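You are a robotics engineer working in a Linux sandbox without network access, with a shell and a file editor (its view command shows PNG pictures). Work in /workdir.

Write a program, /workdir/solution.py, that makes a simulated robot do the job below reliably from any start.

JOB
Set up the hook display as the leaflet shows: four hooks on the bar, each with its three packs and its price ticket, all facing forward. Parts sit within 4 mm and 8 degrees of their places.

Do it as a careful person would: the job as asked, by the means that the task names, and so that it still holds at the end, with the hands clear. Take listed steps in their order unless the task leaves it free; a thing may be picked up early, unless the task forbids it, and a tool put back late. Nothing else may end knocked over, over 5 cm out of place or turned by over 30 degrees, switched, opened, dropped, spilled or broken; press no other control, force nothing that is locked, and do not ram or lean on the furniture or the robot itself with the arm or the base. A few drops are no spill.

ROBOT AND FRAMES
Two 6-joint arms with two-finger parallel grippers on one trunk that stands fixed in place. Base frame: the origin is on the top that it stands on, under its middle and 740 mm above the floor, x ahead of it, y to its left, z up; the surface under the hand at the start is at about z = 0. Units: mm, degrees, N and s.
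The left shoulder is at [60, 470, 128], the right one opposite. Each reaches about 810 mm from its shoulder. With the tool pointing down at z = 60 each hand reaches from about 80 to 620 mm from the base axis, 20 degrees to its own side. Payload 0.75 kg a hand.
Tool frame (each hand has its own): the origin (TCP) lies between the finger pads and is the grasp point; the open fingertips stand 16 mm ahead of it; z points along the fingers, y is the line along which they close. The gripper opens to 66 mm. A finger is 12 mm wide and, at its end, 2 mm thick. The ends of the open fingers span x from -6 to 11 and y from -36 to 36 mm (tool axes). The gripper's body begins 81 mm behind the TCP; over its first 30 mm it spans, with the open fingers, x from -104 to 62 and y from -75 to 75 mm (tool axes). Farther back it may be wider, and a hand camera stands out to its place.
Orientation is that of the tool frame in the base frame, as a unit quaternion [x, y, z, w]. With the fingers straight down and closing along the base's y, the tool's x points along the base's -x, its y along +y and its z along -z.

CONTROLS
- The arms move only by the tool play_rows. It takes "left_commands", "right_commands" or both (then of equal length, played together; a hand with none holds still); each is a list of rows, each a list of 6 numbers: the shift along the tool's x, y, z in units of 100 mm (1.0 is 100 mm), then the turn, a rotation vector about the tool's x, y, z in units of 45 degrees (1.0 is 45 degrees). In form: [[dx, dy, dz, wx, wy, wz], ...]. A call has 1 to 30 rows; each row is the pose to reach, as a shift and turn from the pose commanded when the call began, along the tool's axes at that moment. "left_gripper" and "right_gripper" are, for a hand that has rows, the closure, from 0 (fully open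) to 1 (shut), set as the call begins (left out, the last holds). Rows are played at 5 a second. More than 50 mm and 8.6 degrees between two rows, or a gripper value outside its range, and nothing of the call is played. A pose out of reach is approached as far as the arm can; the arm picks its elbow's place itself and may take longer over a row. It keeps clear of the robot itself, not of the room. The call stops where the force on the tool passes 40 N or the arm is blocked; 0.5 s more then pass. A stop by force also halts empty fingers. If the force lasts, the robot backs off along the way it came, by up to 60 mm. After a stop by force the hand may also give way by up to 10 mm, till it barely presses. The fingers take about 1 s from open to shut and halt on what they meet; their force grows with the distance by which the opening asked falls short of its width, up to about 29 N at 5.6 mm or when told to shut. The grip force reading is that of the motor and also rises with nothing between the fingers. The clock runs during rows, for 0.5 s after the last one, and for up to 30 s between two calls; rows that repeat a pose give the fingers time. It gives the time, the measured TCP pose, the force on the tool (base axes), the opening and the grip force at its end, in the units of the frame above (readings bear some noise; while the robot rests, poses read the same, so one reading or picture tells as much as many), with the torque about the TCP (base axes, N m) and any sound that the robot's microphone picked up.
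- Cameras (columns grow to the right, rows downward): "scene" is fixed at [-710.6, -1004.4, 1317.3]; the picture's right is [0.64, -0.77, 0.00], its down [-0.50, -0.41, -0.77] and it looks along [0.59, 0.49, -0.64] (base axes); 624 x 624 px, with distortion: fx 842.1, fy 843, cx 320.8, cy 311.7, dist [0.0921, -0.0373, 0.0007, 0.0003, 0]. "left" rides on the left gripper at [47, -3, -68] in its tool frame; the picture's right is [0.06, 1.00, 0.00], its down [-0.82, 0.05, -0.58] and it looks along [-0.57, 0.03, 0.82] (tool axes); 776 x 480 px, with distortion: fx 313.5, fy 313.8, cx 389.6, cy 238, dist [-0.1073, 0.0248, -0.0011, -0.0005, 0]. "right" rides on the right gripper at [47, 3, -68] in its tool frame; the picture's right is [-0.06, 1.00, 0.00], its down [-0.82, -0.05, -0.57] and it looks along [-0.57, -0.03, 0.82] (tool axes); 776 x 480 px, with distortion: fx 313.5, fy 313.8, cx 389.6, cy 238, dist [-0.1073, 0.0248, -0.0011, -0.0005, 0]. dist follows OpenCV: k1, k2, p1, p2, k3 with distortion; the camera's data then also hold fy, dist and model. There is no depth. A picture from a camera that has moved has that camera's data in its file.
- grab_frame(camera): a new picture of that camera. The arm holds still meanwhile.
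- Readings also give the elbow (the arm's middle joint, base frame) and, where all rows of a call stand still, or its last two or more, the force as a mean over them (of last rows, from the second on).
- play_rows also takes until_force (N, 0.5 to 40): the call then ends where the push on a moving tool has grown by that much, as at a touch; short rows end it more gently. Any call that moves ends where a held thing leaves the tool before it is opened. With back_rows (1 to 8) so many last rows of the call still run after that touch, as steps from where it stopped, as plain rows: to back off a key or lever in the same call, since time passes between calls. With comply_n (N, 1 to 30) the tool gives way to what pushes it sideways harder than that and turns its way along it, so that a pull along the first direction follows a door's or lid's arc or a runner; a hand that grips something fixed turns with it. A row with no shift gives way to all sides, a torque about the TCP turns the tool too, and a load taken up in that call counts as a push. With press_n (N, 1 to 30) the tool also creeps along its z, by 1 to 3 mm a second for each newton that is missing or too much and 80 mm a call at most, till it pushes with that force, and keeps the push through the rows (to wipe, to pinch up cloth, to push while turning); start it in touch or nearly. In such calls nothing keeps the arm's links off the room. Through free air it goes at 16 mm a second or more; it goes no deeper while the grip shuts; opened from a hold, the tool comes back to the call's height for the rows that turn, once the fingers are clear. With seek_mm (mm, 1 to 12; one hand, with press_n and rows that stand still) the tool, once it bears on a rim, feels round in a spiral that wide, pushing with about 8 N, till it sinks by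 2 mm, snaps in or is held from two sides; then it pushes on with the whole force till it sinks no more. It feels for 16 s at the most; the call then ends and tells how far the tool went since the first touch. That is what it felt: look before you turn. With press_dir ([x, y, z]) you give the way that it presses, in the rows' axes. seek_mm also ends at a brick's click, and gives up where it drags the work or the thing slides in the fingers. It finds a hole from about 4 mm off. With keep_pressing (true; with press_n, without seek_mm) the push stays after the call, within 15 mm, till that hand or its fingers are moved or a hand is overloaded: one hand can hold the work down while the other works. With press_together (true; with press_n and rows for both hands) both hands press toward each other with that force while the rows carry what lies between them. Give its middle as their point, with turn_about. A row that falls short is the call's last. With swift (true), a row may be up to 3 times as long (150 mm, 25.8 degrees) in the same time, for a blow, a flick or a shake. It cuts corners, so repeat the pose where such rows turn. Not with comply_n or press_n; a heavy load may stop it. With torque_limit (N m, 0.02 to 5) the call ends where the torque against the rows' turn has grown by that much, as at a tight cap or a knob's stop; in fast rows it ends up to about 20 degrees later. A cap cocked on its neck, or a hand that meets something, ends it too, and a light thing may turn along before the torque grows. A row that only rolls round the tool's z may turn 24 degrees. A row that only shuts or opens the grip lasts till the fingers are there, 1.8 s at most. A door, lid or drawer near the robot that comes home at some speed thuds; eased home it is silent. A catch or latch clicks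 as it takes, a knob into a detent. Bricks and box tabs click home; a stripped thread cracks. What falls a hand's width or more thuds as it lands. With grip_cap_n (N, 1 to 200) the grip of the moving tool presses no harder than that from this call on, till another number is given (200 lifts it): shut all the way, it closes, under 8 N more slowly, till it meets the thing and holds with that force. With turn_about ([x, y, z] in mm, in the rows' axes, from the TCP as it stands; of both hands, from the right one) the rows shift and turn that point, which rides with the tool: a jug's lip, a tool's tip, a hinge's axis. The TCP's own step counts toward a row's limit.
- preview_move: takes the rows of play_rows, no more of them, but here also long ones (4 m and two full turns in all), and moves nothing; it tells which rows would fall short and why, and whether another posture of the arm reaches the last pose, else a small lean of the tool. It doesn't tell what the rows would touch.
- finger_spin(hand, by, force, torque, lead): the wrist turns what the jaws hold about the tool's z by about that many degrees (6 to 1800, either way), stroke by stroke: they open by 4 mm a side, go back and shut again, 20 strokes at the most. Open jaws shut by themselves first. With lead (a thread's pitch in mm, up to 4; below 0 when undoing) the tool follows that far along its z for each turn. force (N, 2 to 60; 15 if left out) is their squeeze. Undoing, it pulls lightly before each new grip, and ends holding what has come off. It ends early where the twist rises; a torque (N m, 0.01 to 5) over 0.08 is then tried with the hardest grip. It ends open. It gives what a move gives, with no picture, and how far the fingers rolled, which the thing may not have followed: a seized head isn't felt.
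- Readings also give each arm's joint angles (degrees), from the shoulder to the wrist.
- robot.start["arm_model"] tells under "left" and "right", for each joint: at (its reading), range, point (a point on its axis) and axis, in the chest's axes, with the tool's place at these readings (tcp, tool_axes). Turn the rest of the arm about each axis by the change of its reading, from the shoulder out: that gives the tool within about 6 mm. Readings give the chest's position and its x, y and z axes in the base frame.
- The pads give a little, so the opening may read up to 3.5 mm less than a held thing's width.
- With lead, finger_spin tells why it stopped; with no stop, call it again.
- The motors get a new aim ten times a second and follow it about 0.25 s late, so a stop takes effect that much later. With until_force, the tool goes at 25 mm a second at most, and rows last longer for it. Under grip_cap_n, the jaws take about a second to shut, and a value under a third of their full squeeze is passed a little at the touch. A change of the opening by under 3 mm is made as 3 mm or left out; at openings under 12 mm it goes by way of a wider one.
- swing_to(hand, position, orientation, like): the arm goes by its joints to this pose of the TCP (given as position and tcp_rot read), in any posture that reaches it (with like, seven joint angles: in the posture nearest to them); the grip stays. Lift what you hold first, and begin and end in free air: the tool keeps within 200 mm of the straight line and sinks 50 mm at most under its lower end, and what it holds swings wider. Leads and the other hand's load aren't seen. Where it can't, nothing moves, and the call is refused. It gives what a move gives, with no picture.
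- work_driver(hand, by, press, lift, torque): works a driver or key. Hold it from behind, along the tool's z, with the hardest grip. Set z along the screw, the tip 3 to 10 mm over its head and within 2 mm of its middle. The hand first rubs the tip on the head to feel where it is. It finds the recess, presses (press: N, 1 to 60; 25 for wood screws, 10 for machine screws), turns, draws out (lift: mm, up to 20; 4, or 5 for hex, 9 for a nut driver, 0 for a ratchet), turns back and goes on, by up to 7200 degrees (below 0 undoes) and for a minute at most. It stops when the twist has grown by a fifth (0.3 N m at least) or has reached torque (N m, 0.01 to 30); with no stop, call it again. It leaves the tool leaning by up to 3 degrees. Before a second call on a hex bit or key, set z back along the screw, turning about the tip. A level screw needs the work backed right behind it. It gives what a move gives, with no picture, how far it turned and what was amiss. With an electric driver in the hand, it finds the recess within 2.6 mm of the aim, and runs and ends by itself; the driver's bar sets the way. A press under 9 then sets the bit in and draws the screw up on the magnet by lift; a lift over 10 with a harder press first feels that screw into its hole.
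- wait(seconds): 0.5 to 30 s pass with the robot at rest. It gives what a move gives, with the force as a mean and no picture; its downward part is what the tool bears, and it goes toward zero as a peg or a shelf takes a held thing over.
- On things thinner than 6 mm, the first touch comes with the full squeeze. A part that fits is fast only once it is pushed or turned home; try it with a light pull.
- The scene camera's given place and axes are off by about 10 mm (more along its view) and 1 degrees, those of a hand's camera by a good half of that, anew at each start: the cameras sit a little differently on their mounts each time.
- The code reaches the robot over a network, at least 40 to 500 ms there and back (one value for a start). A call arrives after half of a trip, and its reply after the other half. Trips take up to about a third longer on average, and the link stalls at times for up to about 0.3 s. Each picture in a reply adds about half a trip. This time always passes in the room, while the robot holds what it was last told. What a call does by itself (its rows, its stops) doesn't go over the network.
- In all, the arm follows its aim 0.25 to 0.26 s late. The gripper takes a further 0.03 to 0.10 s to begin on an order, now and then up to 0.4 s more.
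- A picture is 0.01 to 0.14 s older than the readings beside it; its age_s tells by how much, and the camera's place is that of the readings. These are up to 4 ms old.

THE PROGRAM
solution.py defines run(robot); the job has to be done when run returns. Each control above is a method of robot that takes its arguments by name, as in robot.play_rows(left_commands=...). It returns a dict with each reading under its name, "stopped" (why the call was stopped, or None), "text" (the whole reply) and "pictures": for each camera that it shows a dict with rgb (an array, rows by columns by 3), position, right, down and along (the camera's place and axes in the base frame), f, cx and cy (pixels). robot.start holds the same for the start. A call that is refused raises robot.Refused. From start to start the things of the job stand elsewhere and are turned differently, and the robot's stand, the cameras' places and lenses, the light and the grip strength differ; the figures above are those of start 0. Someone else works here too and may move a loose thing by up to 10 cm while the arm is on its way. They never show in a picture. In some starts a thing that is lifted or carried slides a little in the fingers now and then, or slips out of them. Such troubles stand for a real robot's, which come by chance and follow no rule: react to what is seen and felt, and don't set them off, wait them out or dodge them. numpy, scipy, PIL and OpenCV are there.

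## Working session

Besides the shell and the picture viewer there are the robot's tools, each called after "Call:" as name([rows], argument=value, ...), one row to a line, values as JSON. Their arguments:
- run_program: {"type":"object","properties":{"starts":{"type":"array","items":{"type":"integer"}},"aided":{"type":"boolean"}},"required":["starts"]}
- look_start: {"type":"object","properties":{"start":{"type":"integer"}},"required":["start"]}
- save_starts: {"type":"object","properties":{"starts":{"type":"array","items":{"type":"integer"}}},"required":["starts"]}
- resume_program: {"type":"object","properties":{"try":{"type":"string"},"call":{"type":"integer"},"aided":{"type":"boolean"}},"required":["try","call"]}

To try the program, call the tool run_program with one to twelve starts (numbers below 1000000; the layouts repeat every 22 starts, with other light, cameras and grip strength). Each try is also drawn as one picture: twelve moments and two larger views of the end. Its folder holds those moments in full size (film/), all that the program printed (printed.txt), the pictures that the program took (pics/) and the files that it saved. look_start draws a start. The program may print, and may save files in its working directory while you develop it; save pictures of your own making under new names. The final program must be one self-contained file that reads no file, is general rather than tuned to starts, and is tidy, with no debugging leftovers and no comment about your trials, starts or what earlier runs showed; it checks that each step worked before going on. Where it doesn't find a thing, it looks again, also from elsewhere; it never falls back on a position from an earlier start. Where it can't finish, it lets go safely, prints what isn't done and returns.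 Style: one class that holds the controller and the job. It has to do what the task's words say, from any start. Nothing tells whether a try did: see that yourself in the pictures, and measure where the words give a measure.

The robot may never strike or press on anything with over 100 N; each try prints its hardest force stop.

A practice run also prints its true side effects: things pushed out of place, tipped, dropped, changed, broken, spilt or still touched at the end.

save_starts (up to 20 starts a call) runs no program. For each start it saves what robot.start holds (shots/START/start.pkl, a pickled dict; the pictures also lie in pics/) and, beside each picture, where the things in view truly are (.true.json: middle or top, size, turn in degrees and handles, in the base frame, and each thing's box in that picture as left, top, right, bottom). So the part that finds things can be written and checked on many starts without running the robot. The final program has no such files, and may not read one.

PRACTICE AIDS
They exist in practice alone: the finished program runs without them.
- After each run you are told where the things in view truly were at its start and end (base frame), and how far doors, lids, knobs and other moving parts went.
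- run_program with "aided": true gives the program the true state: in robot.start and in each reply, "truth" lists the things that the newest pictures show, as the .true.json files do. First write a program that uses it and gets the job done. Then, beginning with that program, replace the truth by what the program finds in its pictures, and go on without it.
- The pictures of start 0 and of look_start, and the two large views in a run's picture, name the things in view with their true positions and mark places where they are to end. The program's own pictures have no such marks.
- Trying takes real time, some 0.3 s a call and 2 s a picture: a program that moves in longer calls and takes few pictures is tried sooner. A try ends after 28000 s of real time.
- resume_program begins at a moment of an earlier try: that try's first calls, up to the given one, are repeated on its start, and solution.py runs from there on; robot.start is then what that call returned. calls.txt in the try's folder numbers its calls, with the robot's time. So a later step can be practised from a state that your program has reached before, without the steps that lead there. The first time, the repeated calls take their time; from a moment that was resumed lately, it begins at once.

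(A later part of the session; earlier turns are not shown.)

```bash
cd /workdir && cat src/a_geometry.py src/b_arm.py
```

```text
"""Sets up the hook display: four hooks on the bar, three packs on each, and the price tickets.

Units are mm, degrees and N. A pose is a 4 x 4 matrix. The frame of every part is the one it has
on the finished display: x away from the robot, y to the left, z up.
"""
import copy
import itertools
import math

import cv2
import numpy as np
from scipy.sparse.csgraph import dijkstra
from scipy.spatial.transform import Rotation

X, Y, Z = np.eye(3)
JOINT_AXES = np.array([Z, Y, Y, Z, Y, Z])


# ---------------------------------------------------------------------------------------- poses

def unit(v):
    return v / (np.linalg.norm(v, axis=-1, keepdims=True) + 1e-12)


def turn(vector):
    """Rotation matrix of a rotation vector in degrees."""
    return cv2.Rodrigues(np.radians(np.asarray(vector, float)))[0]


def turn_of(matrix):
    """Rotation vector of a rotation matrix, in degrees."""
    return Rotation.from_matrix(matrix[:3, :3]).as_rotvec(degrees=True)


def pose(place=(0, 0, 0), rotation=None):
    out = np.eye(4)
    out[:3, 3] = place
    if rotation is not None:
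        out[:3, :3] = rotation
    return out


def inverse(p):
    return pose(-p[:3, :3].T @ p[:3, 3], p[:3, :3].T)


def apply(p, points):
    return np.asarray(points, float) @ p[:3, :3].T + p[:3, 3]


def shifted(p, by):
    return pose(p[:3, 3] + by, p[:3, :3])


def nudged(p, step, pivot):
    """The pose shifted by step[:3] and turned by step[3:] about a pivot, all in outer axes."""
    rotation = turn(step[3:])
    return pose(rotation @ (p[:3, 3] - pivot) + pivot + step[:3], rotation @ p[:3, :3])


def difference(a, b, point=(0, 0, 0)):
    """Shift of a point that rides on the pose, and turn, that lead from b to a."""
    return np.r_[apply(a, point) - apply(b, point), turn_of(a[:3, :3] @ b[:3, :3].T)]


def between(a, b, share):
    step = difference(b, a) * share
    return nudged(a, step, a[:3, 3])


def angle(u, v):
    return np.degrees(np.arccos(np.clip(np.dot(unit(u), unit(v)), -1, 1)))


def wrap(degrees):
    return (degrees + 180) % 360 - 180


def bearing(v):
    return np.degrees(np.arctan2(v[1], v[0]))


def pointing(heading, tilt=0.0):
    """Tool axes with the camera looking toward a heading and the fingers leaning that way."""
    return turn(Z * heading) @ turn(Y * -tilt) @ np.diag([-1.0, 1.0, -1.0])


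# --------------------------------------------------------------------------------------- shapes

class Solid:
    """A convex solid between two polygons whose corners match."""

    def __init__(self, lower, upper, rounded=False):
        lower, upper = np.array(lower, float), np.array(upper, float)
        n = len(lower)
        self.corners = np.vstack([lower, upper])
        self.faces = [lower, upper] + [self.corners[[i, (i + 1) % n, (i + 1) % n + n, i + n]]
                                       for i in range(n)]
        planes = []
        for face in self.faces:
            normal = unit(np.cross(face, np.roll(face, -1, 0)).sum(0))
            normal *= np.sign(normal @ (face.mean(0) - self.corners.mean(0)))
            planes.append(np.r_[normal, -(face @ normal).max()])
        self.planes = np.array(planes)
        self.edges = []
        for i in range(n):
            j = (i + 1) % n
            self.edges += [(i, j, 0, 2 + i, False), (i + n, j + n, 1, 2 + i, False),
                           (j, j + n, 2 + i, 2 + j, rounded)]


def prism(outline, axis, low, high):
    """A polygon, given in the two other axes, drawn out along one axis."""
    outline = np.array(outline, float)
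    return Solid(np.insert(outline, axis, low, 1), np.insert(outline, axis, high, 1))


def block(x, y, z):
    return prism([(x[0], y[0]), (x[1], y[0]), (x[1], y[1]), (x[0], y[1])], 2, *z)


def rod(start, end, radius):
    start, end = np.array(start, float), np.array(end, float)
    along = unit(end - start)
    across = unit(np.cross(along, Y if abs(along[1]) < 0.9 else X))
    angles = (np.arange(12) + 0.5) * np.pi / 6
    ring = radius * (np.outer(np.cos(angles), across)
                     + np.outer(np.sin(angles), np.cross(along, across)))
    return Solid(start + ring, end + ring, rounded=True)


class Shape:
    """A union of solids, with points sampled along the edges that a camera can see."""

    def __init__(self, solids, spacing=1.0):
        self.solids, self.spacing = solids, spacing
        self.corners = np.vstack([s.corners for s in solids])
        self.low, self.high = self.corners.min(0), self.corners.max(0)
        self.middle = (self.low + self.high) / 2
        self.radius = np.linalg.norm(self.high - self.middle)
        most = max(len(s.planes) for s in solids)
        self.planes = np.array([np.vstack([s.planes] + [s.planes[:1]] * (most - len(s.planes)))
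                                for s in solids], np.float32)
        rows = []
        for solid in solids:
            for i, j, one, other, rounded in solid.edges:
                a, b = solid.corners[i], solid.corners[j]
                n = int(np.linalg.norm(b - a) / spacing + 0.63)
                if n:
                    fixed = np.r_[unit(b - a), solid.planes[one, :3], solid.planes[other, :3], rounded]
                    rows.append(np.c_[a + np.outer((np.arange(n) + 0.5) / n, b - a),
                                      np.tile(fixed, (n, 1))])
        rows = np.vstack(rows)
        self.points, self.along = rows[:, :3], rows[:, 3:6]
        self.sides, self.rounded = rows[:, 6:12].reshape(-1, 2, 3), rows[:, 12] > 0
        self.rank = np.arange(len(rows)) * 0.6180339887 % 1
        filled = np.zeros(len(rows))
        across = np.cross(self.along, self.sides[:, 0])
        for a in (np.arange(24) + 0.5) * np.pi / 12:
            filled += self.distance(self.points + 0.1 * (np.cos(a) * self.sides[:, 0]
                                                         + np.sin(a) * across)) < 0
        self.real = np.where(self.rounded, filled < 13, (filled != 12) & (filled < 24))
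        self.probes = np.vstack([self.corners, self.points[self.real & (self.rank * 4 < spacing)]])

    def skin(self, count):
        """About so many points spread over the surface, and their normals."""
        triangles = [(face[0], a - face[0], b - face[0], plane[:3]) for solid in self.solids
                     for face, plane in zip(solid.faces, solid.planes) for a, b in zip(face[1:], face[2:])]
        corner, u, v, normals = np.array(triangles).transpose(1, 0, 2)
        areas = np.cumsum(np.linalg.norm(np.cross(u, v), axis=1))
        k = np.searchsorted(areas, (np.arange(count) + 0.5) / count * areas[-1])
        shares = np.outer(np.arange(count), [0.7548777, 0.5698403]) % 1
        shares = np.where(shares.sum(1, keepdims=True) > 1, 1 - shares, shares)
        points = corner[k] + u[k] * shares[:, :1] + v[k] * shares[:, 1:]
        outside = self.distance(points + 0.2 * normals[k]) > 0
        return points[outside], normals[k][outside]

    def distance(self, points):
        """A lower bound of the distance from the shape; below zero inside it."""
        points = np.asarray(points, np.float32)
        return (self.planes[:, :, :3] @ points.T + self.planes[:, :, 3:]).max(1).min(0)

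    def hides(self, eye, points, margin):
        """Which points lie behind the shape, grown by a margin, as seen from the eye."""
        start = (self.planes[:, :, :3] @ eye.astype(np.float32) + self.planes[:, :, 3] - margin)[:, :, None]
        rate = self.planes[:, :, :3] @ (points - eye).astype(np.float32).T
        with np.errstate(divide='ignore', invalid='ignore'):
            at = -start / rate
        enter = np.where(rate < 0, at, 0).max(1)
        leave = np.where(rate >= 0, at, 1).min(1)
        return (np.maximum(enter, 0) < np.minimum(leave, 1)).any(0)


def gap(a, at_a, b, at_b, enough):
    """A lower bound of the distance between two placed shapes, or enough if it is more."""
    relative = inverse(at_b) @ at_a
    for probes, shape in ((apply(relative, a.probes), b), (apply(inverse(relative), b.probes), a)):
        reach = max(enough, 0)
        near = ((probes > shape.low - reach) & (probes < shape.high + reach)).all(1)
        if near.any():
            enough = min(enough, float(shape.distance(probes[near]).min()))
    return enough


def grounded(shape, rotation):
    """The pose of a shape, so turned, that touches the table."""
    return pose(Z * -(shape.corners @ rotation[2]).min(), rotation)


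class Body:
    """A shape at a pose. With a spread (mm and degrees, base axes) a fit may move it."""

    def __init__(self, shape, at):
        self.shape, self.pose = shape, at
        self.pivot = shape.middle
        self.anchor, self.spread = at, None

    @property
    def middle(self):
        return apply(self.pose, self.shape.middle)

    def loosen(self, spread, anchor=None):
        self.anchor = self.pose if anchor is None else anchor
        self.spread = np.array(spread, float)
        return self


class Room:
    """The table and some bodies on it, as things to keep clear of."""

    def __init__(self, bodies):
        self.bodies = [(body.shape, body.pose, body) for body in bodies]
        corners = [apply(body.pose, body.shape.corners) for body in bodies]
        self.low = np.reshape([c.min(0) for c in corners], (-1, 3))
        self.high = np.reshape([c.max(0) for c in corners], (-1, 3))

    def gaps(self, placed, enough):
        """Yields (distance, body) for all that is nearer than enough; None stands for the table."""
        for shape, at in placed:
            corners = apply(at, shape.corners)
            low, high = corners.min(0), corners.max(0)
            if low[2] < enough:
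                yield low[2], None
            for k in np.flatnonzero(((low - enough < self.high) & (high + enough > self.low)).all(1)):
                distance = gap(shape, at, *self.bodies[k][:2], enough)
                if distance < enough:
                    yield distance, self.bodies[k][2]

    def clearance(self, placed, enough):
        return min((distance for distance, _ in self.gaps(placed, enough)), default=enough)

    def clear(self, placed, needed):
        return next(self.gaps(placed, needed), None) is None


# ----------------------------------------------------------------------------------------- arms

class Estimate:
    """Unknown numbers that are learnt from linear measurements (a Kalman filter)."""

    def __init__(self, value, spread):
        self.value, self.doubt = np.array(value, float), np.diag(np.square(spread, dtype=float))

    def learn(self, slopes, measured, noise):
        gain = np.linalg.solve(slopes @ self.doubt @ slopes.T + noise, slopes @ self.doubt).T
        self.value = self.value + gain @ (measured - slopes @ self.value)
        self.doubt = self.doubt - gain @ slopes @ self.doubt


def camera_pose(picture):
    """The pose of a hand's camera, turned so that its picture is upright."""
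    axes = np.array([picture['right'], picture['down'], picture['along']]).T * [-1, -1, 1]
    return pose(picture['position'], Rotation.from_matrix(axes).as_matrix())


class Arm:
    """What is known of one arm: kinematics, errors of its readings, friction, camera and load.

    Its joints are waist, shoulder, elbow, forearm roll, wrist pitch and wrist roll.
    """

    def __init__(self, name, start):
        model = start['arm_model'][name]
        chest = np.array(start['chest position'])
        self.name = name
        self.shoulder, elbow, wrist = np.array(model['point'])[[1, 3, 5]] + chest
        self.side = np.sign(self.shoulder[1])
        self.upper, self.fore = np.linalg.norm(elbow - self.shoulder), np.linalg.norm(wrist - elbow)
        self.hand = np.linalg.norm(model['tcp'] + chest - wrist)
        self.note(start)
        crook = self.joints(self.read)[1] - model['at'][1]
        self.limits = (np.array(model['range'], float)[[0, 1, 3, 4, 5, 6]] + [11, -11]
                       + np.array([0, crook, -crook, 0, 0, 0])[:, None])
        self.limits[2, 0], self.limits[4, 0] = 18, 12
        self.errors = Estimate(np.zeros(21), [1, 1, 1.5, 3, 3, 3, 0.5, 0.5, 0.5,
                                              3, 3, 3, 0.6, 0.6, 0.6, 7, 7, 3, 0.3, 0.3, 0.3])
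        self.residue = np.zeros(6), np.zeros(6)
        self.lag = Estimate(np.r_[np.zeros(6), 0, 1, 0.5, 0.5, 0.2, 0, 0.28, 0.18, 0.4, 0.1, 0.1, 0.27,
                                  0, 0.44, 0, 0.1, 0, 0, np.zeros(6)],
                            np.repeat([0.15, 0.2, 0.08, 0.05, 0], 6))
        self.lose_aim()
        self.stated_mount = inverse(self.read) @ camera_pose(start['pictures'][name])
        self.mount = self.stated_mount
        self.view = None  # its latest picture
        self.load, self.hold = None, None  # the part it holds, and the tool's pose in that part's frame

    def note(self, reply):
        self.read = pose(reply[self.name + '_position'],
                         Rotation.from_quat(reply[self.name + '_tcp_rot']).as_matrix())
        self.width = reply[self.name + '_gripper_width']

    def joints(self, tool):
        """Joint angles with the elbow up and the wrist bent down; out of reach, a straight arm."""
        wrist = tool[:3, 3] - tool[:3, 2] * self.hand - self.shoulder
        cosine = (wrist @ wrist - self.upper ** 2 - self.fore ** 2) / (2 * self.upper * self.fore)
        bend = math.acos(min(max(cosine, -1), 1))
        waist = math.atan2(wrist[1], wrist[0])
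        lean = (math.atan2(math.hypot(wrist[0], wrist[1]), wrist[2])
                - math.atan2(self.fore * math.sin(bend), self.upper + self.fore * math.cos(bend)))
        cw, sw, cp, sp = math.cos(waist), math.sin(waist), math.cos(lean + bend), math.sin(lean + bend)
        local = np.array([[cp * cw, cp * sw, -sp], [-sw, cw, 0], [sp * cw, sp * sw, cp]]) @ tool[:3, :3]
        return np.degrees([waist, lean, bend, math.atan2(local[1, 2], local[0, 2]),
                           math.acos(min(max(local[2, 2], -1), 1)), math.atan2(local[2, 1], -local[2, 0])])

    def frames(self, joints):
        """The pose of each link, at its near end, and that of the tool."""
        frames, at = [], pose(self.shoulder)
        for axis, by, length in zip(JOINT_AXES, joints, (0, self.upper, self.fore, 0, self.hand, 0)):
            frames.append(at @ pose(rotation=turn(axis * by)))
            at = shifted(frames[-1], frames[-1][:3, 2] * length)
        return np.array(frames)

    def slack(self, joints):
        """Degrees to the nearest end of a joint's range."""
        return min((joints - self.limits[:, 0]).min(), (self.limits[:, 1] - joints).min())

    def levers(self, joints):
        """How the tool moves for a degree of each joint, and a measure of each joint's load."""
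        frames = self.frames(joints)
        points, axes = frames[:, :3, 3], np.einsum('kij,kj->ki', frames[:, :3, :3], JOINT_AXES)
        masses = np.array([(points[1] + points[2]) / 2, (points[2] + points[4]) / 2, (points[4] + points[5]) / 2])
        carried = np.array([[1, 1, 1], [1, 1, 1], [0, 1, 1], [0, 0, 1], [0, 0, 1], [0, 0, 0]])
        moments = np.cross(carried @ masses - carried.sum(1)[:, None] * points, -Z)
        return (np.vstack([np.radians(np.cross(axes, points[5] - points)).T, axes.T]),
                (moments * axes).sum(1) / [800, 800, 400, 100, 100, 100])

    def error_slopes(self, read):
        """How joint offsets, sag, and offsets of tool and base would move the tool."""
        levers, loads = self.levers(self.joints(read))
        swing = np.vstack([np.radians(np.cross(np.eye(3), read[:3, 3] - self.shoulder)).T, np.eye(3)])
        return np.hstack([levers, (levers * loads)[:, [1, 2, 4]], np.kron(np.eye(2), read[:3, :3]),
                          np.eye(6)[:, :3], swing])

    def error(self, read):
        joints, rest = self.residue
        fading = np.exp(-np.sum((self.joints(read) - joints) ** 2) / (2 * 35 ** 2))
        return self.error_slopes(read) @ self.errors.value + rest * fading

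    def truly(self, read):
        return nudged(read, self.error(read), read[:3, 3])

    def reading_for(self, tool):
        read = tool
        for _ in range(3):
            read = nudged(tool, -self.error(read), tool[:3, 3])
        return read

    @property
    def tool(self):
        return self.truly(self.read)

    def calibrate(self, tool, doubt):
        """Learns from the tool's true pose, as a picture showed it."""
        slopes, measured = self.error_slopes(self.read), difference(tool, self.read)
        self.errors.learn(slopes, measured, 4 * doubt + np.diag([0.8] * 3 + [0.15] * 3) ** 2)
        self.residue = self.joints(self.read), measured - slopes @ self.errors.value

    def lag_slopes(self, joints, ways):
        """Terms of the angle between each joint and its command after a move these ways: offset,
        sag, friction, friction under load, and the error of the commanded pose as tracked here."""
        levers, loads = self.levers(joints)
        away = self.frames(joints)[5, :3, 3] - self.aim_pivot
        swing = np.vstack([np.radians(np.cross(np.eye(3), away)).T, np.eye(3)])
        return np.hstack([np.diag(term) for term in (np.ones(6), loads, -ways, -ways * abs(loads))]
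                         + [np.linalg.lstsq(levers, np.c_[np.eye(6)[:, :3], swing], rcond=0.02)[0]])

    def command(self, joints, ways):
        """The pose to command so that the joints, in spite of sag and friction, get there."""
        return self.frames(joints - self.lag_slopes(joints, ways) @ self.lag.value)[5]

    def learn_lag(self, ways):
        joints, moved = self.joints(self.read), ways != 0
        slopes, lag = self.lag_slopes(joints, ways), joints - self.joints(self.aim)
        surprise = lag - slopes @ self.lag.value
        self.lag.doubt[:6, :6] += np.eye(6) * 0.02 ** 2
        self.lag.learn(slopes, lag, np.diag(np.where(moved, 0.18, 0.8) ** 2 * (1 + (surprise / 0.6) ** 2)))
        self.aim = nudged(self.aim, self.lag.value[-6:], self.aim_pivot)
        self.lag.value[-6:] = 0

    def lose_aim(self):
        """Guesses the commanded pose anew, as at the start or after a call was cut short."""
        self.aim_pivot = self.read[:3, 3]
        self.lag.doubt[-6:], self.lag.doubt[:, -6:] = 0, 0
        self.lag.doubt[-6:, -6:] = np.diag([4, 4, 5, 0.7, 0.7, 0.5]) ** 2
        self.aim = self.command(self.joints(self.read), np.zeros(6))

    def links(self, joints, width):
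        """The arm's shapes with their poses."""
        frames = self.frames(joints)
        return ([(shape, frames[5] @ at) for shape, at in fingers(width)]
                + [(HAND, frames[5]), (FOREARM, frames[2]), (UPPER_ARM, frames[1])])

    def bodies(self):
        return [Body(*link) for link in self.links(self.joints(self.tool), self.width)]
```

```bash
cd /workdir && cat src/b_things.py
```

```text
# --------------------------------------------------------------------------------------- things

COLOURS = ('green', 'blue', 'red', 'yellow')  # from left to right on the leaflet
NOTCHES = (135, 45, -45, -135)  # along the bar, from its middle
PACK_SIZES = {'green': (50, 104), 'blue': (46, 124), 'red': (44, 134), 'yellow': (48, 114)}
HUES = {'green': (87, 18, 0.33), 'blue': (208, 12, 0.35), 'red': (3, 14, 0.33), 'yellow': (44, 11, 0.5)}
PACK_PLACES = (17, 45, 73)  # of each pack's middle, in front of its hook's plate
HALF_TURN = pose(rotation=turn(Z * 180))
BAR_TOP = 205.0
HANG = 21.3  # from the middle of the prong down to the carton that hangs on it
PLATE, PRONG_Z, PRONG_TIP = 8.25, -17.0, np.array([-107.3, 0, -12.0])


def stand_shape():
    """Origin: on the table under the middle of the bar."""
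    top = BAR_TOP
    solids = [prism([(-5, 173), (5, 173), (5, top - 3), (2.5, top), (-2.5, top), (-5, top - 3)], 1, -190.5, 190.5),
              block((13, 18), (-190.5, 190.5), (2.5, 182.4))]
    for s in (1, -1):
        solids += [block((-9.7, 20), (s * 190.5, s * 205.5), (2.5, 208.1)),
                   block((-135.5, 35.4), (s * 183, s * 213.6), (0, 2.5))]
        solids += [prism([(y + s * 16.9, top), (y + s * 24, top), (y + s * 21.5, top + 4.9),
                          (y + s * 19.4, top + 4.9)], 0, -5, 5) for y in NOTCHES]
    return Shape(solids, 1.0)


def rail_shape():
    solids = [block((-5, 5), (-120.5, 120.5), (43, 71.8))]
    for s in (1, -1):
        solids += [block((-7.7, 7.7), (s * 120.5, s * 129.6), (2.5, 78)),
                   block((-30.3, 30.3), (s * 112.8, s * 137.1), (0, 2.5))]
    return Shape(solids, 1.5)


def hook_shape():
    """Origin: the middle of the seat that rests on the bar."""
    wide = (-15, 15)
    return Shape([block((-PLATE, -5.5), wide, (-30, 0)),
                  prism([(5.5, 0), (PLATE, 0), (PLATE, -16.2), (7.3, -16.2), (5.5, -13.7)], 1, *wide),
                  block((-PLATE, -2), wide, (0, 16)), block((2, PLATE), wide, (0, 16)),
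                  block((-2, 2), (11, 15), (0, 16)), block((-2, 2), (-15, -11), (0, 16)),
                  block((-2, 2), (-11, 11), (0, 2)),
                  rod((-PLATE, 0, PRONG_Z), (-96.8, 0, PRONG_Z), 2.6),
                  rod((-96.3, 0, PRONG_Z), PRONG_TIP, 2.6)], 0.7)


def pack_shape(width, height):
    """Origin: the middle of the carton's top, where the tab with the hole stands."""
    solids = [block((-13, 13), (-width / 2, width / 2), (32.3 - height, 0)), block((-1, 1), (-8, 8), (0, 6))]
    for s in (1, -1):
        solids += [block((-1, 1), (s * 8, s * (width / 2 - 2)), (0, 32.3)),
                   prism([(0, 25), (s * 8, 17), (s * 8, 32.3), (0, 32.3)], 0, -1, 1)]
    return Shape(solids, 0.8)


def ticket_shape():
    """Origin: the middle of the card's lower edge, where the stem begins."""
    return Shape([block((-1.5, 1.5), (-31, 31), (0, 33)), block((-1.5, 1.5), (-10, 10), (-13, 0))], 0.7)


def finger_shape(side):
    """One finger in tool axes, with its pad at y = 0."""
    rings = np.array([[(-2.5, 0, 16), (7.5, 0, 16), (7.5, 1.5, 16), (-2.5, 1.5, 16)],
                      [(-14.8, 3.4, -18.5), (14.1, 3.8, -18.5), (14.4, 16.9, -18.5), (-14.8, 16.9, -18.5)],
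                      [(-28, 6, -54), (28, 5, -54), (28, 26, -54), (-28, 26, -54)],
                      [(-24, 6, -81), (24, 5, -81), (24, 28, -81), (-24, 28, -81)]]) * [1, side, 1]
    shape = Shape([Solid(a, b) for a, b in zip(rings, rings[1:])], 0.5)
    shape.real &= shape.points[:, 2] > -17
    return shape


def fingers(width):
    return [(FINGERS[side], pose(Y * side * width / 2)) for side in (1, -1)]


STAND, HOOK = stand_shape(), hook_shape()
FIXTURES = {  # each with the place, from the stand, near which it is looked for
    'rail': (rail_shape(), (50, 385, 0)),
    'rack': (Shape([block((-50, 50), (-85, 85), (0, 15.7))], 1.5), (5, -365, 0)),
    'leaflet': (Shape([prism([(0, 0), (160, 0), (160, 270), (152, 270)], 1, -182, 182)], 3), (85, -425, 0))}
TABLE = np.array([(-500, -650), (300, 650)])  # its corners, from the stand
WALL = Shape([block((300, 340), (-900, 900), (0, 700))], 50)
MAST = Shape([rod((-10, 0, 0), (-10, 0, 95), 58), rod((0, 0, 80), (-170, 0, 640), 42)], 6)
SOCKET = Shape([rod((0, 0, 0), (0, 0, 14), 112), rod((0, 0, 0), (0, 0, 170), 74),
                block((-190, 0), (-70, 70), (0, 60))], 6)
FINGERS = {side: finger_shape(side) for side in (1, -1)}
YOKE = Shape([block((-26, 26), (-77, 77), (-108, -80))], 4)
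HAND = Shape(YOKE.solids + [block((-38, 38), (-30, 30), (-115, -81)), block((36, 66), (-15, 15), (-96, -63)),
                            block((-107, -36), (-26, 26), (-146, -96)), rod((0, 0, -108), (0, 0, -235), 46)], 4)
FOREARM = Shape([rod((0, 0, -20), (0, 0, 300), 44)], 8)
UPPER_ARM = Shape([rod((0, 0, 140), (0, 0, 320), 42)], 8)


class Grip:
    """A way to hold a part: the tool's pose in the part's frame, and the width between the pads."""

    def __init__(self, centre, depth, approach, closing, width, cost):
        axes = np.array([np.cross(closing, approach), closing, approach]).T
        self.tool = pose(centre + approach * depth - axes @ (2.5, 0, 16), axes)
        self.width, self.cost = width, cost
        self.opening = min(width + 22, 66)


def fan(centre, depth, closing, width, cost, angles, straight=-Z):
    """Grips that close along one axis and come from several directions, the camera either side."""
    return [Grip(np.array(centre, float), depth, turn(closing * -a) @ straight, closing * side, width,
                 cost + 0.2 * (side < 0) + min(abs(a - 10), 90) / 60)
            for a in angles for side in (1, -1)]


class Kind:
    """A kind of part: its looks, the ways it rests (upright first) and the ways to hold it."""

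    def __init__(self, name, colour, shape, rests, grips, squeeze):
        self.name, self.colour, self.shape, self.squeeze = name, colour, shape, squeeze
        self.rests = np.array([grounded(shape, turn(Y * pitch) @ turn(X * roll)) for roll, pitch in rests])
        self.skin, self.normals = shape.skin(500)
        self.printed = np.zeros(len(self.skin), bool)
        real = np.flatnonzero(shape.real)
        self.sample = real[np.argsort(shape.rank[real])[:300 if colour is None else 130]]
        room = Room([Body(shape, pose(Z * 1000))])
        self.grips = [grip for grip in grips if room.clear(
            [(part, pose(Z * 1000) @ grip.tool @ at) for part, at in fingers(grip.opening) + [(HAND, np.eye(4))]], 4)]

    def __str__(self):
        return ' '.join(filter(None, (self.colour, self.name)))


def hook_kind():
    around = range(-180, 180, 15)
    grips = (fan((0, 0, 12), 6.5, Y, 30, 0, range(-20, 56, 5)) + fan((0, 0, 5), 3, Y, 30, 0.5, around)
             + fan((0, 0, 6), 5, X, 2 * PLATE, 1, around))
    for a in range(0, 360, 30):
        grips += fan((-38, 0, PRONG_Z), 6, turn(X * a) @ Y, 5.2, 2.5, (-30, 0, 30), turn(X * a) @ -Z)
    return Kind('hook', None, HOOK, [(0, -6.7), (90, 0), (-90, 0), (180, -14)], grips, 200)


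def pack_kind(colour):
    width, height = PACK_SIZES[colour]
    around = range(-120, 121, 15)
    grips = (fan((0, 0, -6), 8, Y, width, 0.3, range(-40, 41, 5)) + fan((0, 0, -16), 6, Y, width, 0, around)
             + fan((0, 0, -14), 8, X, 26, 1, around))
    for side in (1, -1):
        grips += fan((0, side * (width / 2 - 9), 26), 7, X, 2, 3, range(-60, 61, 15))
        grips += fan((0, side * (width / 2 - 10), -16), 6, X, 26, 1.2, [side * a for a in range(45, 121, 15)])
    kind = Kind('pack', colour, pack_shape(width, height), [(0, 0), (0, 90), (90, 0)], grips, 12)
    kind.printed = (abs(kind.normals[:, 0]) > 0.9) & (kind.skin[:, 2] < 0)
    return kind


def ticket_kind(colour):
    grips = [grip for y in (0, -17, 17) for grip in fan((0, y, 22), 8, X, 3, abs(y) / 40, range(-60, 61, 10))]
    kind = Kind('ticket', colour, ticket_shape(), [(0, 0), (0, 90)], grips, 200)
    kind.rests[0] = shifted(kind.rests[0], Z * 4)
    kind.printed = (kind.normals[:, 0] < -0.9) & (kind.skin[:, 2] > 0)
    return kind


HOOKS = hook_kind()
PACKS = {colour: pack_kind(colour) for colour in COLOURS}
TICKETS = {colour: ticket_kind(colour) for colour in COLOURS}
COUNTS = {HOOKS: 4, **{kind: 3 for kind in PACKS.values()}, **{kind: 1 for kind in TICKETS.values()}}


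class Part(Body):
    """A hook, pack or ticket."""

    def __init__(self, kind, at):
        super().__init__(kind.shape, at)
        self.kind = kind
        self.slot = None  # its place on the display, once it is there
        self.front = 0.0  # evidence that the printed front is where its pose says
        self.nearest = np.inf  # distance of the picture that its pose comes from
        self.seen = -1  # number of the last picture that showed it


class Slot:
    """A place on the display. Those of packs and tickets belong to that of a hook."""

    def __init__(self, kind, place, name, hook=None):
        self.kind, self.name, self.hook = kind, name, hook
        self.place = np.array(place, float)  # for a hook on the table, else on the hook
        self.part = None

    @property
    def nominal(self):
        return pose(self.place + (self.hook.place if self.hook else 0))

    def way(self):
        """The poses that a part passes on its way in."""
        if self.hook is None:
            return [pose(self.place + step) for step in ((-24, 0, 25), (-0.5, 0, 22), (0, 0, 0))]
        hook = self.hook.part.pose if self.hook.part else self.hook.nominal
        if self.kind.name == 'ticket':
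            return [hook @ pose(self.place + Z * rise) for rise in (28, 15, 0)]
        tip, bend, end = apply(hook, [PRONG_TIP, (-94, 0, PRONG_Z), (self.place[0], 0, PRONG_Z)])
        return [pose(point - Z * below) for point, below in
                ((tip - 20 * X, 13), (tip, 13), (bend, 14), (end, 15), (end, HANG - 0.5))]

    def error(self):
        """Distance and angle of its part from where it belongs."""
        off = difference(self.part.pose, self.nominal, self.kind.shape.middle)
        return np.linalg.norm(off[:3]), np.linalg.norm(off[3:])


def display_slots(origin):
    """All places in the leaflet's steps: hooks, three rounds of packs, tickets."""
    hooks = [Slot(HOOKS, origin + (0, y, BAR_TOP), f'hook {k + 1}') for k, y in enumerate(NOTCHES)]
    steps = [[Slot(PACKS[colour], (-PLATE - ahead, 0, PRONG_Z - HANG), f'{colour} pack {k + 1}', hook)
              for colour, hook in zip(COLOURS, hooks)] for k, ahead in enumerate(PACK_PLACES)]
    tickets = [Slot(TICKETS[colour], (0, 0, 16), f'{colour} ticket', hook) for colour, hook in zip(COLOURS, hooks)]
    return [hooks] + steps + [tickets]
```

```bash
cd /workdir && cat src/c_vision.py
```

```text
# ------------------------------------------------------------------------------------- pictures

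class View:
    """A picture without distortion, turned upright, and the pose of the camera that took it."""

    maps = {}
    numbers = itertools.count()

    def __init__(self, picture):
        height, width = picture['rgb'].shape[:2]
        self.size = np.array([int(width * 1.16), int(height * 1.1)])
        self.f = picture['f']
        self.centre = (self.size - 1) / 2
        key = (picture['f'], picture['cx'], picture['cy'])
        if key not in View.maps:
            lens = np.array([[self.f, 0, picture['cx']], [0, picture.get('fy', self.f), picture['cy']], [0, 0, 1]])
            plain = np.array([[-self.f, 0, self.centre[0]], [0, -self.f, self.centre[1]], [0, 0, 1]])
            u, v = cv2.initUndistortRectifyMap(lens, np.array(picture.get('dist', np.zeros(5)), float),
                                               None, plain, tuple(self.size), cv2.CV_32FC1)
            View.maps[key] = u, v, (u > 2) & (u < width - 3) & (v > 2) & (v < height - 3)
        u, v, self.valid = View.maps[key]
        self.rgb = cv2.remap(np.ascontiguousarray(picture['rgb']), u, v, cv2.INTER_CUBIC,
                             borderMode=cv2.BORDER_REPLICATE)
        self.smooth = cv2.GaussianBlur(self.rgb.astype(np.float32), (0, 0), 0.8)
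        self.pose = camera_pose(picture)
        self.pivot = np.zeros(3)
        self.anchor, self.spread = self.pose, None
        self.riders = []  # (shape, pose in the camera's frame) of what moves with the camera
        self.number, self.located = next(View.numbers), False
        self._ridges = {}
        hue, saturation, value = cv2.split(cv2.cvtColor(self.smooth / 255, cv2.COLOR_RGB2HSV))
        vivid = self.valid & (saturation * value > 0.075)
        self.paint = {colour: vivid & (abs(wrap(hue - middle)) < span) & (saturation > least)
                      for colour, (middle, span, least) in HUES.items()}

    loosen = Body.loosen

    def gradients(self, image):
        """Twice the direction of the edge at each pixel, as cosine and sine, and its strength."""
        gx, gy = (cv2.Sobel(image, -1, *d, scale=0.125) for d in ((1, 0), (0, 1)))
        total = np.ones((1, 3), np.float32)
        c, s = cv2.transform(gx * gx - gy * gy, total), cv2.transform(2 * gx * gy, total)
        energy = cv2.magnitude(c, s) + 1e-6
        floor = (2.0 + 0.022 * cv2.transform(image, total / 3)) ** 2
        return c / energy, s / energy, energy / (energy + floor)

    def ridges(self, shrink):
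        """For eight directions, a shrunk map of how near an edge of that direction is."""
        if shrink not in self._ridges:
            base = 2 if shrink > 2 else 1
            image = self.smooth if base == 1 else cv2.resize(self.smooth, None, fx=0.5, fy=0.5,
                                                             interpolation=cv2.INTER_AREA)
            c, s, strength = self.gradients(image)
            width = shrink // base
            maps = []
            for a in np.arange(8) * np.pi / 4:
                agree = np.maximum(c * math.cos(a) + s * math.sin(a) - 0.6, 0) * 2.5
                spread = cv2.dilate(strength * agree, np.ones((width | 1,) * 2, np.uint8))
                small = cv2.resize(spread, tuple(self.size // shrink), interpolation=cv2.INTER_AREA)
                small = cv2.GaussianBlur(small, (0, 0), 0.7)
                small -= 0.7 * cv2.blur(small, (11, 11))
                maps.append(cv2.copyMakeBorder(small, 1, 1, 1, 1, cv2.BORDER_CONSTANT))
            self._ridges[shrink] = np.array(maps)
        return self._ridges[shrink]

    def ridge_score(self, pixels, normals, shrink):
        """How well pixels with these normals lie on edges."""
        maps = self.ridges(shrink)
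        high, wide = maps.shape[1:]
        direction = np.rint(np.arctan2(normals[..., 1], normals[..., 0]) * (8 / np.pi)).astype(np.int32) % 8
        u = np.clip((pixels[..., 0] + 0.5) / shrink + 1, 0, wide - 1).astype(np.int32)
        v = np.clip((pixels[..., 1] + 0.5) / shrink + 1, 0, high - 1).astype(np.int32)
        return maps.ravel()[(direction * high + v) * wide + u]

    @property
    def eye(self):
        return self.pose[:3, 3]

    def project(self, points):
        """Pixels and depths of points."""
        local = (points - self.eye) @ self.pose[:3, :3]
        depth = local[..., 2]
        return local[..., :2] / np.maximum(depth, 1)[..., None] * self.f + self.centre, depth

    def rays(self, pixels):
        flat = (np.asarray(pixels, float) - self.centre) / self.f
        return np.concatenate([flat, np.ones(flat.shape[:-1] + (1,))], -1) @ self.pose[:3, :3].T

    def on_level(self, pixels, z):
        rays = self.rays(pixels)
        return self.eye + rays * ((z - self.eye[2]) / np.minimum(rays[..., 2:], -1e-3))

    def read(self, image, pixels, outside=0):
        """The values of an image at the nearest pixels."""
        at = np.rint(np.clip(pixels, -1, self.size)).astype(int)
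        inside = ((at >= 0) & (at < self.size)).all(-1)
        at = np.clip(at, 0, self.size - 1)
        return np.where(inside, image[at[..., 1], at[..., 0]], outside)

    def hidden(self, points, bodies, own=None):
        """Which points lie behind the bodies or behind what rides with the camera."""
        hidden = np.zeros(len(points), bool)
        rays = points - self.eye
        length = np.linalg.norm(rays, axis=1)
        rays = rays / length[:, None]
        placed = [(b.shape, b.pose, -0.15 if b is own else 0.4) for b in bodies]
        placed += [(shape, self.pose @ at, 0.8) for shape, at in self.riders]
        for shape, at, margin in placed:
            to = apply(at, shape.middle) - self.eye
            ahead = np.clip(rays @ to, 0, length)
            near = ~hidden & (to @ to - 2 * ahead * (rays @ to) + ahead ** 2 < (shape.radius + 1) ** 2)
            if near.any():
                back = inverse(at)
                hidden[near] = shape.hides(apply(back, self.eye), apply(back, points[near]), margin)
        return hidden

    def edges(self, body, others=(), gap=3.0):
        """Indices of a body's edge samples in sight, about a gap of pixels apart, and which of
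        them lie on its outline."""
        shape = body.shape
        eye = apply(inverse(body.pose), self.eye)
        index = np.flatnonzero(shape.real)
        to_eye = eye - shape.points[index]
        facing = np.einsum('nkj,nj->nk', shape.sides[index], to_eye) > 0
        outline = facing[:, 0] != facing[:, 1]
        keep = np.where(shape.rounded[index], outline, facing.any(1))
        index, outline = index[keep], outline[keep]
        points = apply(body.pose, shape.points[index])
        pixels, depth = self.project(points)
        ahead = self.project(points + shape.along[index] @ body.pose[:3, :3].T * shape.spacing)[0]
        keep = ((depth > 15) & (self.read(self.valid, pixels) > 0)
                & (shape.rank[index] * gap < np.linalg.norm(ahead - pixels, axis=1)))
        index, outline, points = index[keep], outline[keep], points[keep]
        keep = ~self.hidden(points, [body] + [b for b in others if b is not body], body)
        return index[keep], outline[keep]

    def trace(self, body, index):
        """Points, pixels and outward picture normals of edge samples."""
        shape, rotation = body.shape, body.pose[:3, :3]
        points = apply(body.pose, shape.points[index])
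        across = np.cross(points - self.eye, shape.along[index] @ rotation.T)
        across *= np.where((across * (shape.sides[index].sum(1) @ rotation.T)).sum(1) < 0, -1, 1)[:, None]
        return points, self.project(points)[0], unit(across @ self.pose[:3, :2])

    def rim(self, body, others=(), gap=3.0):
        """The same for the samples in sight on a body's outline."""
        index, outline = self.edges(body, others, gap)
        return self.trace(body, index[outline])

    def search(self, pixels, normals, reach):
        """Offset along each normal to the likeliest edge within reach, and that edge's strength."""
        half = int(np.ceil(reach)) + 2
        steps = np.arange(-half, half + 1)
        line = pixels[:, None] + normals[:, None] * steps[:, None]
        along = np.c_[normals[:, 1], -normals[:, 0]][:, None] * 1.3
        strips = [cv2.remap(self.smooth, (line + k * along).astype(np.float32), None, cv2.INTER_LINEAR,
                            borderMode=cv2.BORDER_REPLICATE) for k in (-1, 0, 1)]
        mean = sum(strips) / 3
        across = np.linalg.norm(mean[:, 2:] - mean[:, :-2], axis=2) / 2
        askew = np.linalg.norm(strips[2] - strips[0], axis=2)[:, 1:-1] / 2.6
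        slope = np.maximum(across - askew, 0) / (2.0 + 0.022 * mean[:, 1:-1].mean(2))
        peak = (across[:, 1:-1] >= across[:, :-2]) & (across[:, 1:-1] > across[:, 2:])
        strength = slope[:, 1:-1] ** 2 / (1 + slope[:, 1:-1] ** 2) * peak
        best = (strength * (1 + 0.1 * np.log1p(slope[:, 1:-1]))
                * np.exp(-(steps[2:-2] / reach) ** 2)).argmax(1)
        rows = np.arange(len(pixels))
        before, top, after = (across[rows, best + k] for k in range(3))
        fine = np.clip((before - after) / np.minimum(2 * (before - 2 * top + after), -1e-6), -0.5, 0.5)
        return steps[2:-2][best] + fine, strength[rows, best]

    def support(self, body, others=(), within=1.5):
        """The share of a body's outline that lies on edges, and how many samples are in sight."""
        _, pixels, normals = self.rim(body, others)
        if not len(pixels):
            return 0.0, 0
        offset, strength = self.search(pixels, normals, 2.0)
        return float(np.mean((abs(offset) < within) * np.minimum(strength / 0.5, 1))), len(pixels)

    def sees(self, body, points, normals, others):
        """Which points on a body's surface face the camera, which are in sight, and their pixels."""
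        points = apply(body.pose, points)
        facing = (unit(self.eye - points) * (normals @ body.pose[:3, :3].T)).sum(1) > 0.15
        pixels, depth = self.project(points)
        seen = facing & (depth > 15) & (self.read(self.valid, pixels) > 0)
        seen[seen] = ~self.hidden(points[seen], [body] + [b for b in others if b is not body], body)
        return facing, seen, pixels

    def rate(self, kind, poses, shrink, paint):
        """How well the edges, and a blurred mask of its colour, show a part at each of many poses."""
        shape, index = kind.shape, kind.sample
        local = (inverse(self.pose) @ poses)[:, :3].astype(np.float32)
        eyes = -np.einsum('nji,nj->ni', local[:, :, :3], local[:, :, 3])

        def facing(points, normals):
            return eyes @ normals.T.astype(np.float32) > (points * normals).sum(1)

        def placed(vectors, weight, n, m):
            return (local @ np.c_[vectors, np.full(len(vectors), weight)].T.astype(np.float32))[n, :, m]

        one, other = (facing(shape.points[index], shape.sides[index, k]) for k in (0, 1))
        n, m = np.nonzero(np.where(shape.rounded[index], one != other, one | other))
        points, along = placed(shape.points[index], 1, n, m), placed(shape.along[index], 0, n, m)
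        flat = points[:, :2] / np.maximum(points[:, 2:], 1)
        normals = (along[:, :2] - flat * along[:, 2:])[:, ::-1] * np.float32([1, -1])
        found = self.ridge_score(flat * self.f + self.centre, normals, shrink)
        score = np.bincount(n, found * np.minimum(np.hypot(*normals.T), 1), len(poses)) / len(n) * len(poses)
        if paint is not None:
            plain = np.flatnonzero(~kind.printed)[::4]
            n, m = np.nonzero(facing(kind.skin[plain], kind.normals[plain]))
            points = placed(kind.skin[plain], 1, n, m)
            found = self.read(paint, points[:, :2] / np.maximum(points[:, 2:], 1) * self.f + self.centre)
            score += 0.5 * np.bincount(n, found, len(poses)) / (np.bincount(n, None, len(poses)) + 2)
        return score

    def guesses(self, kind, pixels, rests, paint, dice, count=4000):
        """The few poses, best first, in which a part that rests in one of these ways on the table
        and covers some of these pixels matches the picture best."""
        def spun(poses, degrees):
            out = poses.copy()
            out[:, :3, :3] = Rotation.from_rotvec(degrees, degrees=True).as_matrix() @ poses[:, :3, :3]
            out[:, :3, 3] += (poses[:, :3, :3] - out[:, :3, :3]) @ kind.shape.middle
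            return out

        poses = spun(rests[dice.integers(len(rests), size=count)], np.outer(dice.uniform(0, 360, count), Z))
        marks = kind.skin[~kind.printed] if kind.colour else kind.shape.points[kind.shape.real]
        marks = np.einsum('nij,nj->ni', poses[:, :3, :3], dice.choice(marks, count)) + poses[:, :3, 3]
        poses[:, :3, 3] += self.on_level(dice.choice(pixels, count), marks[:, 2:]) - marks
        scale = np.median((poses[:, :3, 3] - self.eye) @ self.pose[:3, 2]) / self.f
        tumbling = len(rests) > 10
        ends = np.c_[[kind.shape.low, kind.shape.high], [1, 1]]
        for shrink, blur in ((8, 7), (8, 4), (4, 3), (4, 2), (2, 0)):
            order = np.argsort(-self.rate(kind, poses, shrink, paint))[:300]
            spots = (poses[order] @ ends.T).reshape(len(order), -1)
            leaders = []
            for k in range(len(order)):
                if (np.linalg.norm(spots[leaders] - spots[k], axis=1) > (blur or 5) * 1.5 * scale).all():
                    leaders.append(k)
                    if len(leaders) == 24:
                        break
            poses = poses[order[leaders]]
            if blur:
                step = 0.6 * blur * scale
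                jitter = dice.normal(size=(len(poses) * 40, 6)) * [1, 1, 0.3, 0.2, 0.2, 1.5]
                if tumbling:
                    jitter = dice.normal(size=jitter.shape) * [1, 1, 1, 3, 3, 1.5]
                tried = spun(np.repeat(poses, 40, 0), jitter[:, 3:] * step)
                tried[:, :3, 3] += jitter[:, :3] * step
                poses = np.vstack([poses, tried])
        return poses

    def silhouette(self, placed, grow=0):
        """Mask of the pixels that the given (shape, pose) pairs cover."""
        mask = np.zeros(self.size[::-1], np.uint8)
        for shape, at in placed:
            local = inverse(self.pose) @ at
            for solid in shape.solids:
                corners = apply(local, solid.corners)
                front = corners[:, 2] > 8
                if not front.any():
                    continue
                if not front.all():
                    a, b = corners[front][:, None], corners[~front][None]
                    cut = a + (b - a) * ((a[..., 2:] - 8) / (a[..., 2:] - b[..., 2:]))
                    corners = np.vstack([corners[front], cut.reshape(-1, 3)])
                pixels = corners[:, :2] / corners[:, 2:] * self.f + self.centre
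                cv2.fillConvexPoly(mask, cv2.convexHull((pixels * 8).astype(np.int32)), 1, shift=3)
        if grow:
            kernel = cv2.getStructuringElement(cv2.MORPH_ELLIPSE, (2 * abs(grow) + 1,) * 2)
            mask = cv2.dilate(mask, kernel) if grow > 0 else cv2.erode(mask, kernel)
        return mask > 0


def fit(views, bodies, others=(), reaches=(8, 5, 3, 2, 2), gap=3.0):
    """Moves the loosened views and bodies till the bodies' edges lie on those in the pictures."""
    loose = [item for item in (*views, *bodies) if item.spread is not None]
    slot = {id(item): slice(6 * k, 6 * k + 6) for k, item in enumerate(loose)}
    everything = list(bodies) + [b for b in others if b not in bodies]
    normal_matrix = np.zeros((6 * len(loose),) * 2)
    for reach in reaches:
        matches = []
        for view, body in itertools.product(views, bodies):
            if view.spread is None and body.spread is None:
                continue
            index, outline = view.edges(body, everything, gap)
            if len(index) > 3:
                _, pixels, normals = view.trace(body, index)
                offset, strength = view.search(pixels, normals, reach)
                matches.append((view, body, body.shape.points[index], normals,
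                                (pixels * normals).sum(1) + offset, strength * np.where(outline, 1, 0.7)))
        for scale in (0.6 * reach, 0.4 * reach, 0.3 * reach):
            normal_matrix = np.zeros((6 * len(loose),) * 2)
            pull = np.zeros(6 * len(loose))
            for item in loose:
                k = slot[id(item)]
                normal_matrix[k, k] = np.diag(item.spread ** -2.0)
                pull[k] = difference(item.anchor, item.pose, item.pivot) / item.spread ** 2
            for view, body, local, normals, found, strength in matches:
                points = apply(body.pose, local)
                pixels, depth = view.project(points)
                miss = found - (pixels * normals).sum(1)
                weight = strength / (1 + (miss / scale) ** 2) ** 2 / (0.6 * reach) ** 2
                lean = -((pixels - view.centre) * normals).sum(1) / view.f
                slope = np.c_[normals, lean] @ view.pose[:3, :3].T * (view.f / np.maximum(depth, 10))[:, None]
                rows = [(slot[id(item)], sign * np.c_[slope, np.radians(
                            np.cross(points - apply(item.pose, item.pivot), slope))])
                        for item, sign in ((view, -1), (body, 1)) if item.spread is not None]
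                for k, a in rows:
                    pull[k] += a.T @ (weight * miss)
                    for j, b in rows:
                        normal_matrix[k, j] += a.T @ (weight[:, None] * b)
            step = np.linalg.solve(normal_matrix, pull)
            for item in loose:
                item.pose = nudged(item.pose, step[slot[id(item)]], apply(item.pose, item.pivot))
    doubt = np.linalg.inv(normal_matrix)
    for item in loose:
        item.doubt = doubt[slot[id(item)], slot[id(item)]]


def hunt(view, item, bodies, others=(), tries=3):
    """Searches the spread of a loosened item (the view or one body) for the pose that the picture
    supports best, and leaves the item there. Returns that support."""
    everything = list(bodies) + [b for b in others if b not in bodies]
    dice = np.random.default_rng(0)
    traces = [view.trace(b, view.edges(b, everything, 4.0)[0]) for b in bodies]
    points, pixels, normals = (np.vstack([t[k] for t in traces]) for k in range(3))
    if len(points) < 10:
        return 0.0
    keep = dice.permutation(len(points))[:260]
    points, pixels, normals = points[keep], pixels[keep], normals[keep]
    start, pivot = item.pose, apply(item.pose, item.pivot)
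    sign = -0.1 if item is view else 0.1
    motion = np.array([(view.project(apply(nudged(np.eye(4), sign * e, pivot), points))[0] - pixels) * 10
                       for e in np.eye(6)])
    effect = np.einsum('kni,ni->kn', motion, normals)
    effect = effect @ effect.T / len(points)
    offset = difference(start, item.anchor, item.pivot)
    steps = np.vstack([np.zeros(6), dice.normal(size=(2500, 6)) * item.spread - offset])
    for shrink, blur in ((8, 7), (8, 4), (4, 3), (4, 2), (2, 1.2), (2, 0)):
        moved = pixels.astype(np.float32) + (steps @ motion.reshape(6, -1)).astype(np.float32).reshape(
            len(steps), -1, 2)
        score = view.ridge_score(moved, normals, shrink).mean(1)
        score -= 0.003 * (((steps + offset) / item.spread) ** 2).sum(1)
        leaders = []
        for k in np.argsort(-score)[:400]:
            gaps = steps[k] - np.array(leaders).reshape(-1, 6)
            if (np.einsum('ni,ij,nj->n', gaps, effect, gaps) > (blur or 3) ** 2).all():
                leaders.append(steps[k])
                if len(leaders) == 20:
                    break
        steps = np.array(leaders)
        if blur:
            scatter = np.linalg.inv(np.diag(3 / item.spread ** 2) + 4 * effect / blur ** 2)
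            jitter = dice.multivariate_normal(np.zeros(6), scatter, (len(steps), 70))
            steps = np.vstack([steps, (steps[:, None] + jitter).reshape(-1, 6)])
    held = [(x, x.spread) for x in (view, *bodies) if x is not item]
    for x, _ in held:
        x.spread = None
    results = []
    for step in steps[:tries]:
        item.pose = nudged(start, step, pivot)
        fit([view], bodies, others, (5, 3, 2, 2))
        found = np.array([view.support(b, everything) for b in bodies])
        total = found[:, 0] @ found[:, 1]
        stray = ((difference(item.pose, item.anchor, item.pivot) / item.spread) ** 2).sum()
        share = total / max(found[:, 1].sum(), 1)
        results.append((total / (found[:, 1].sum() + 20) - 0.003 * stray, share, item.pose, item.doubt))
    for x, spread in held:
        x.spread = spread
    _, share, item.pose, item.doubt = max(results, key=lambda r: r[0])
    return share
```

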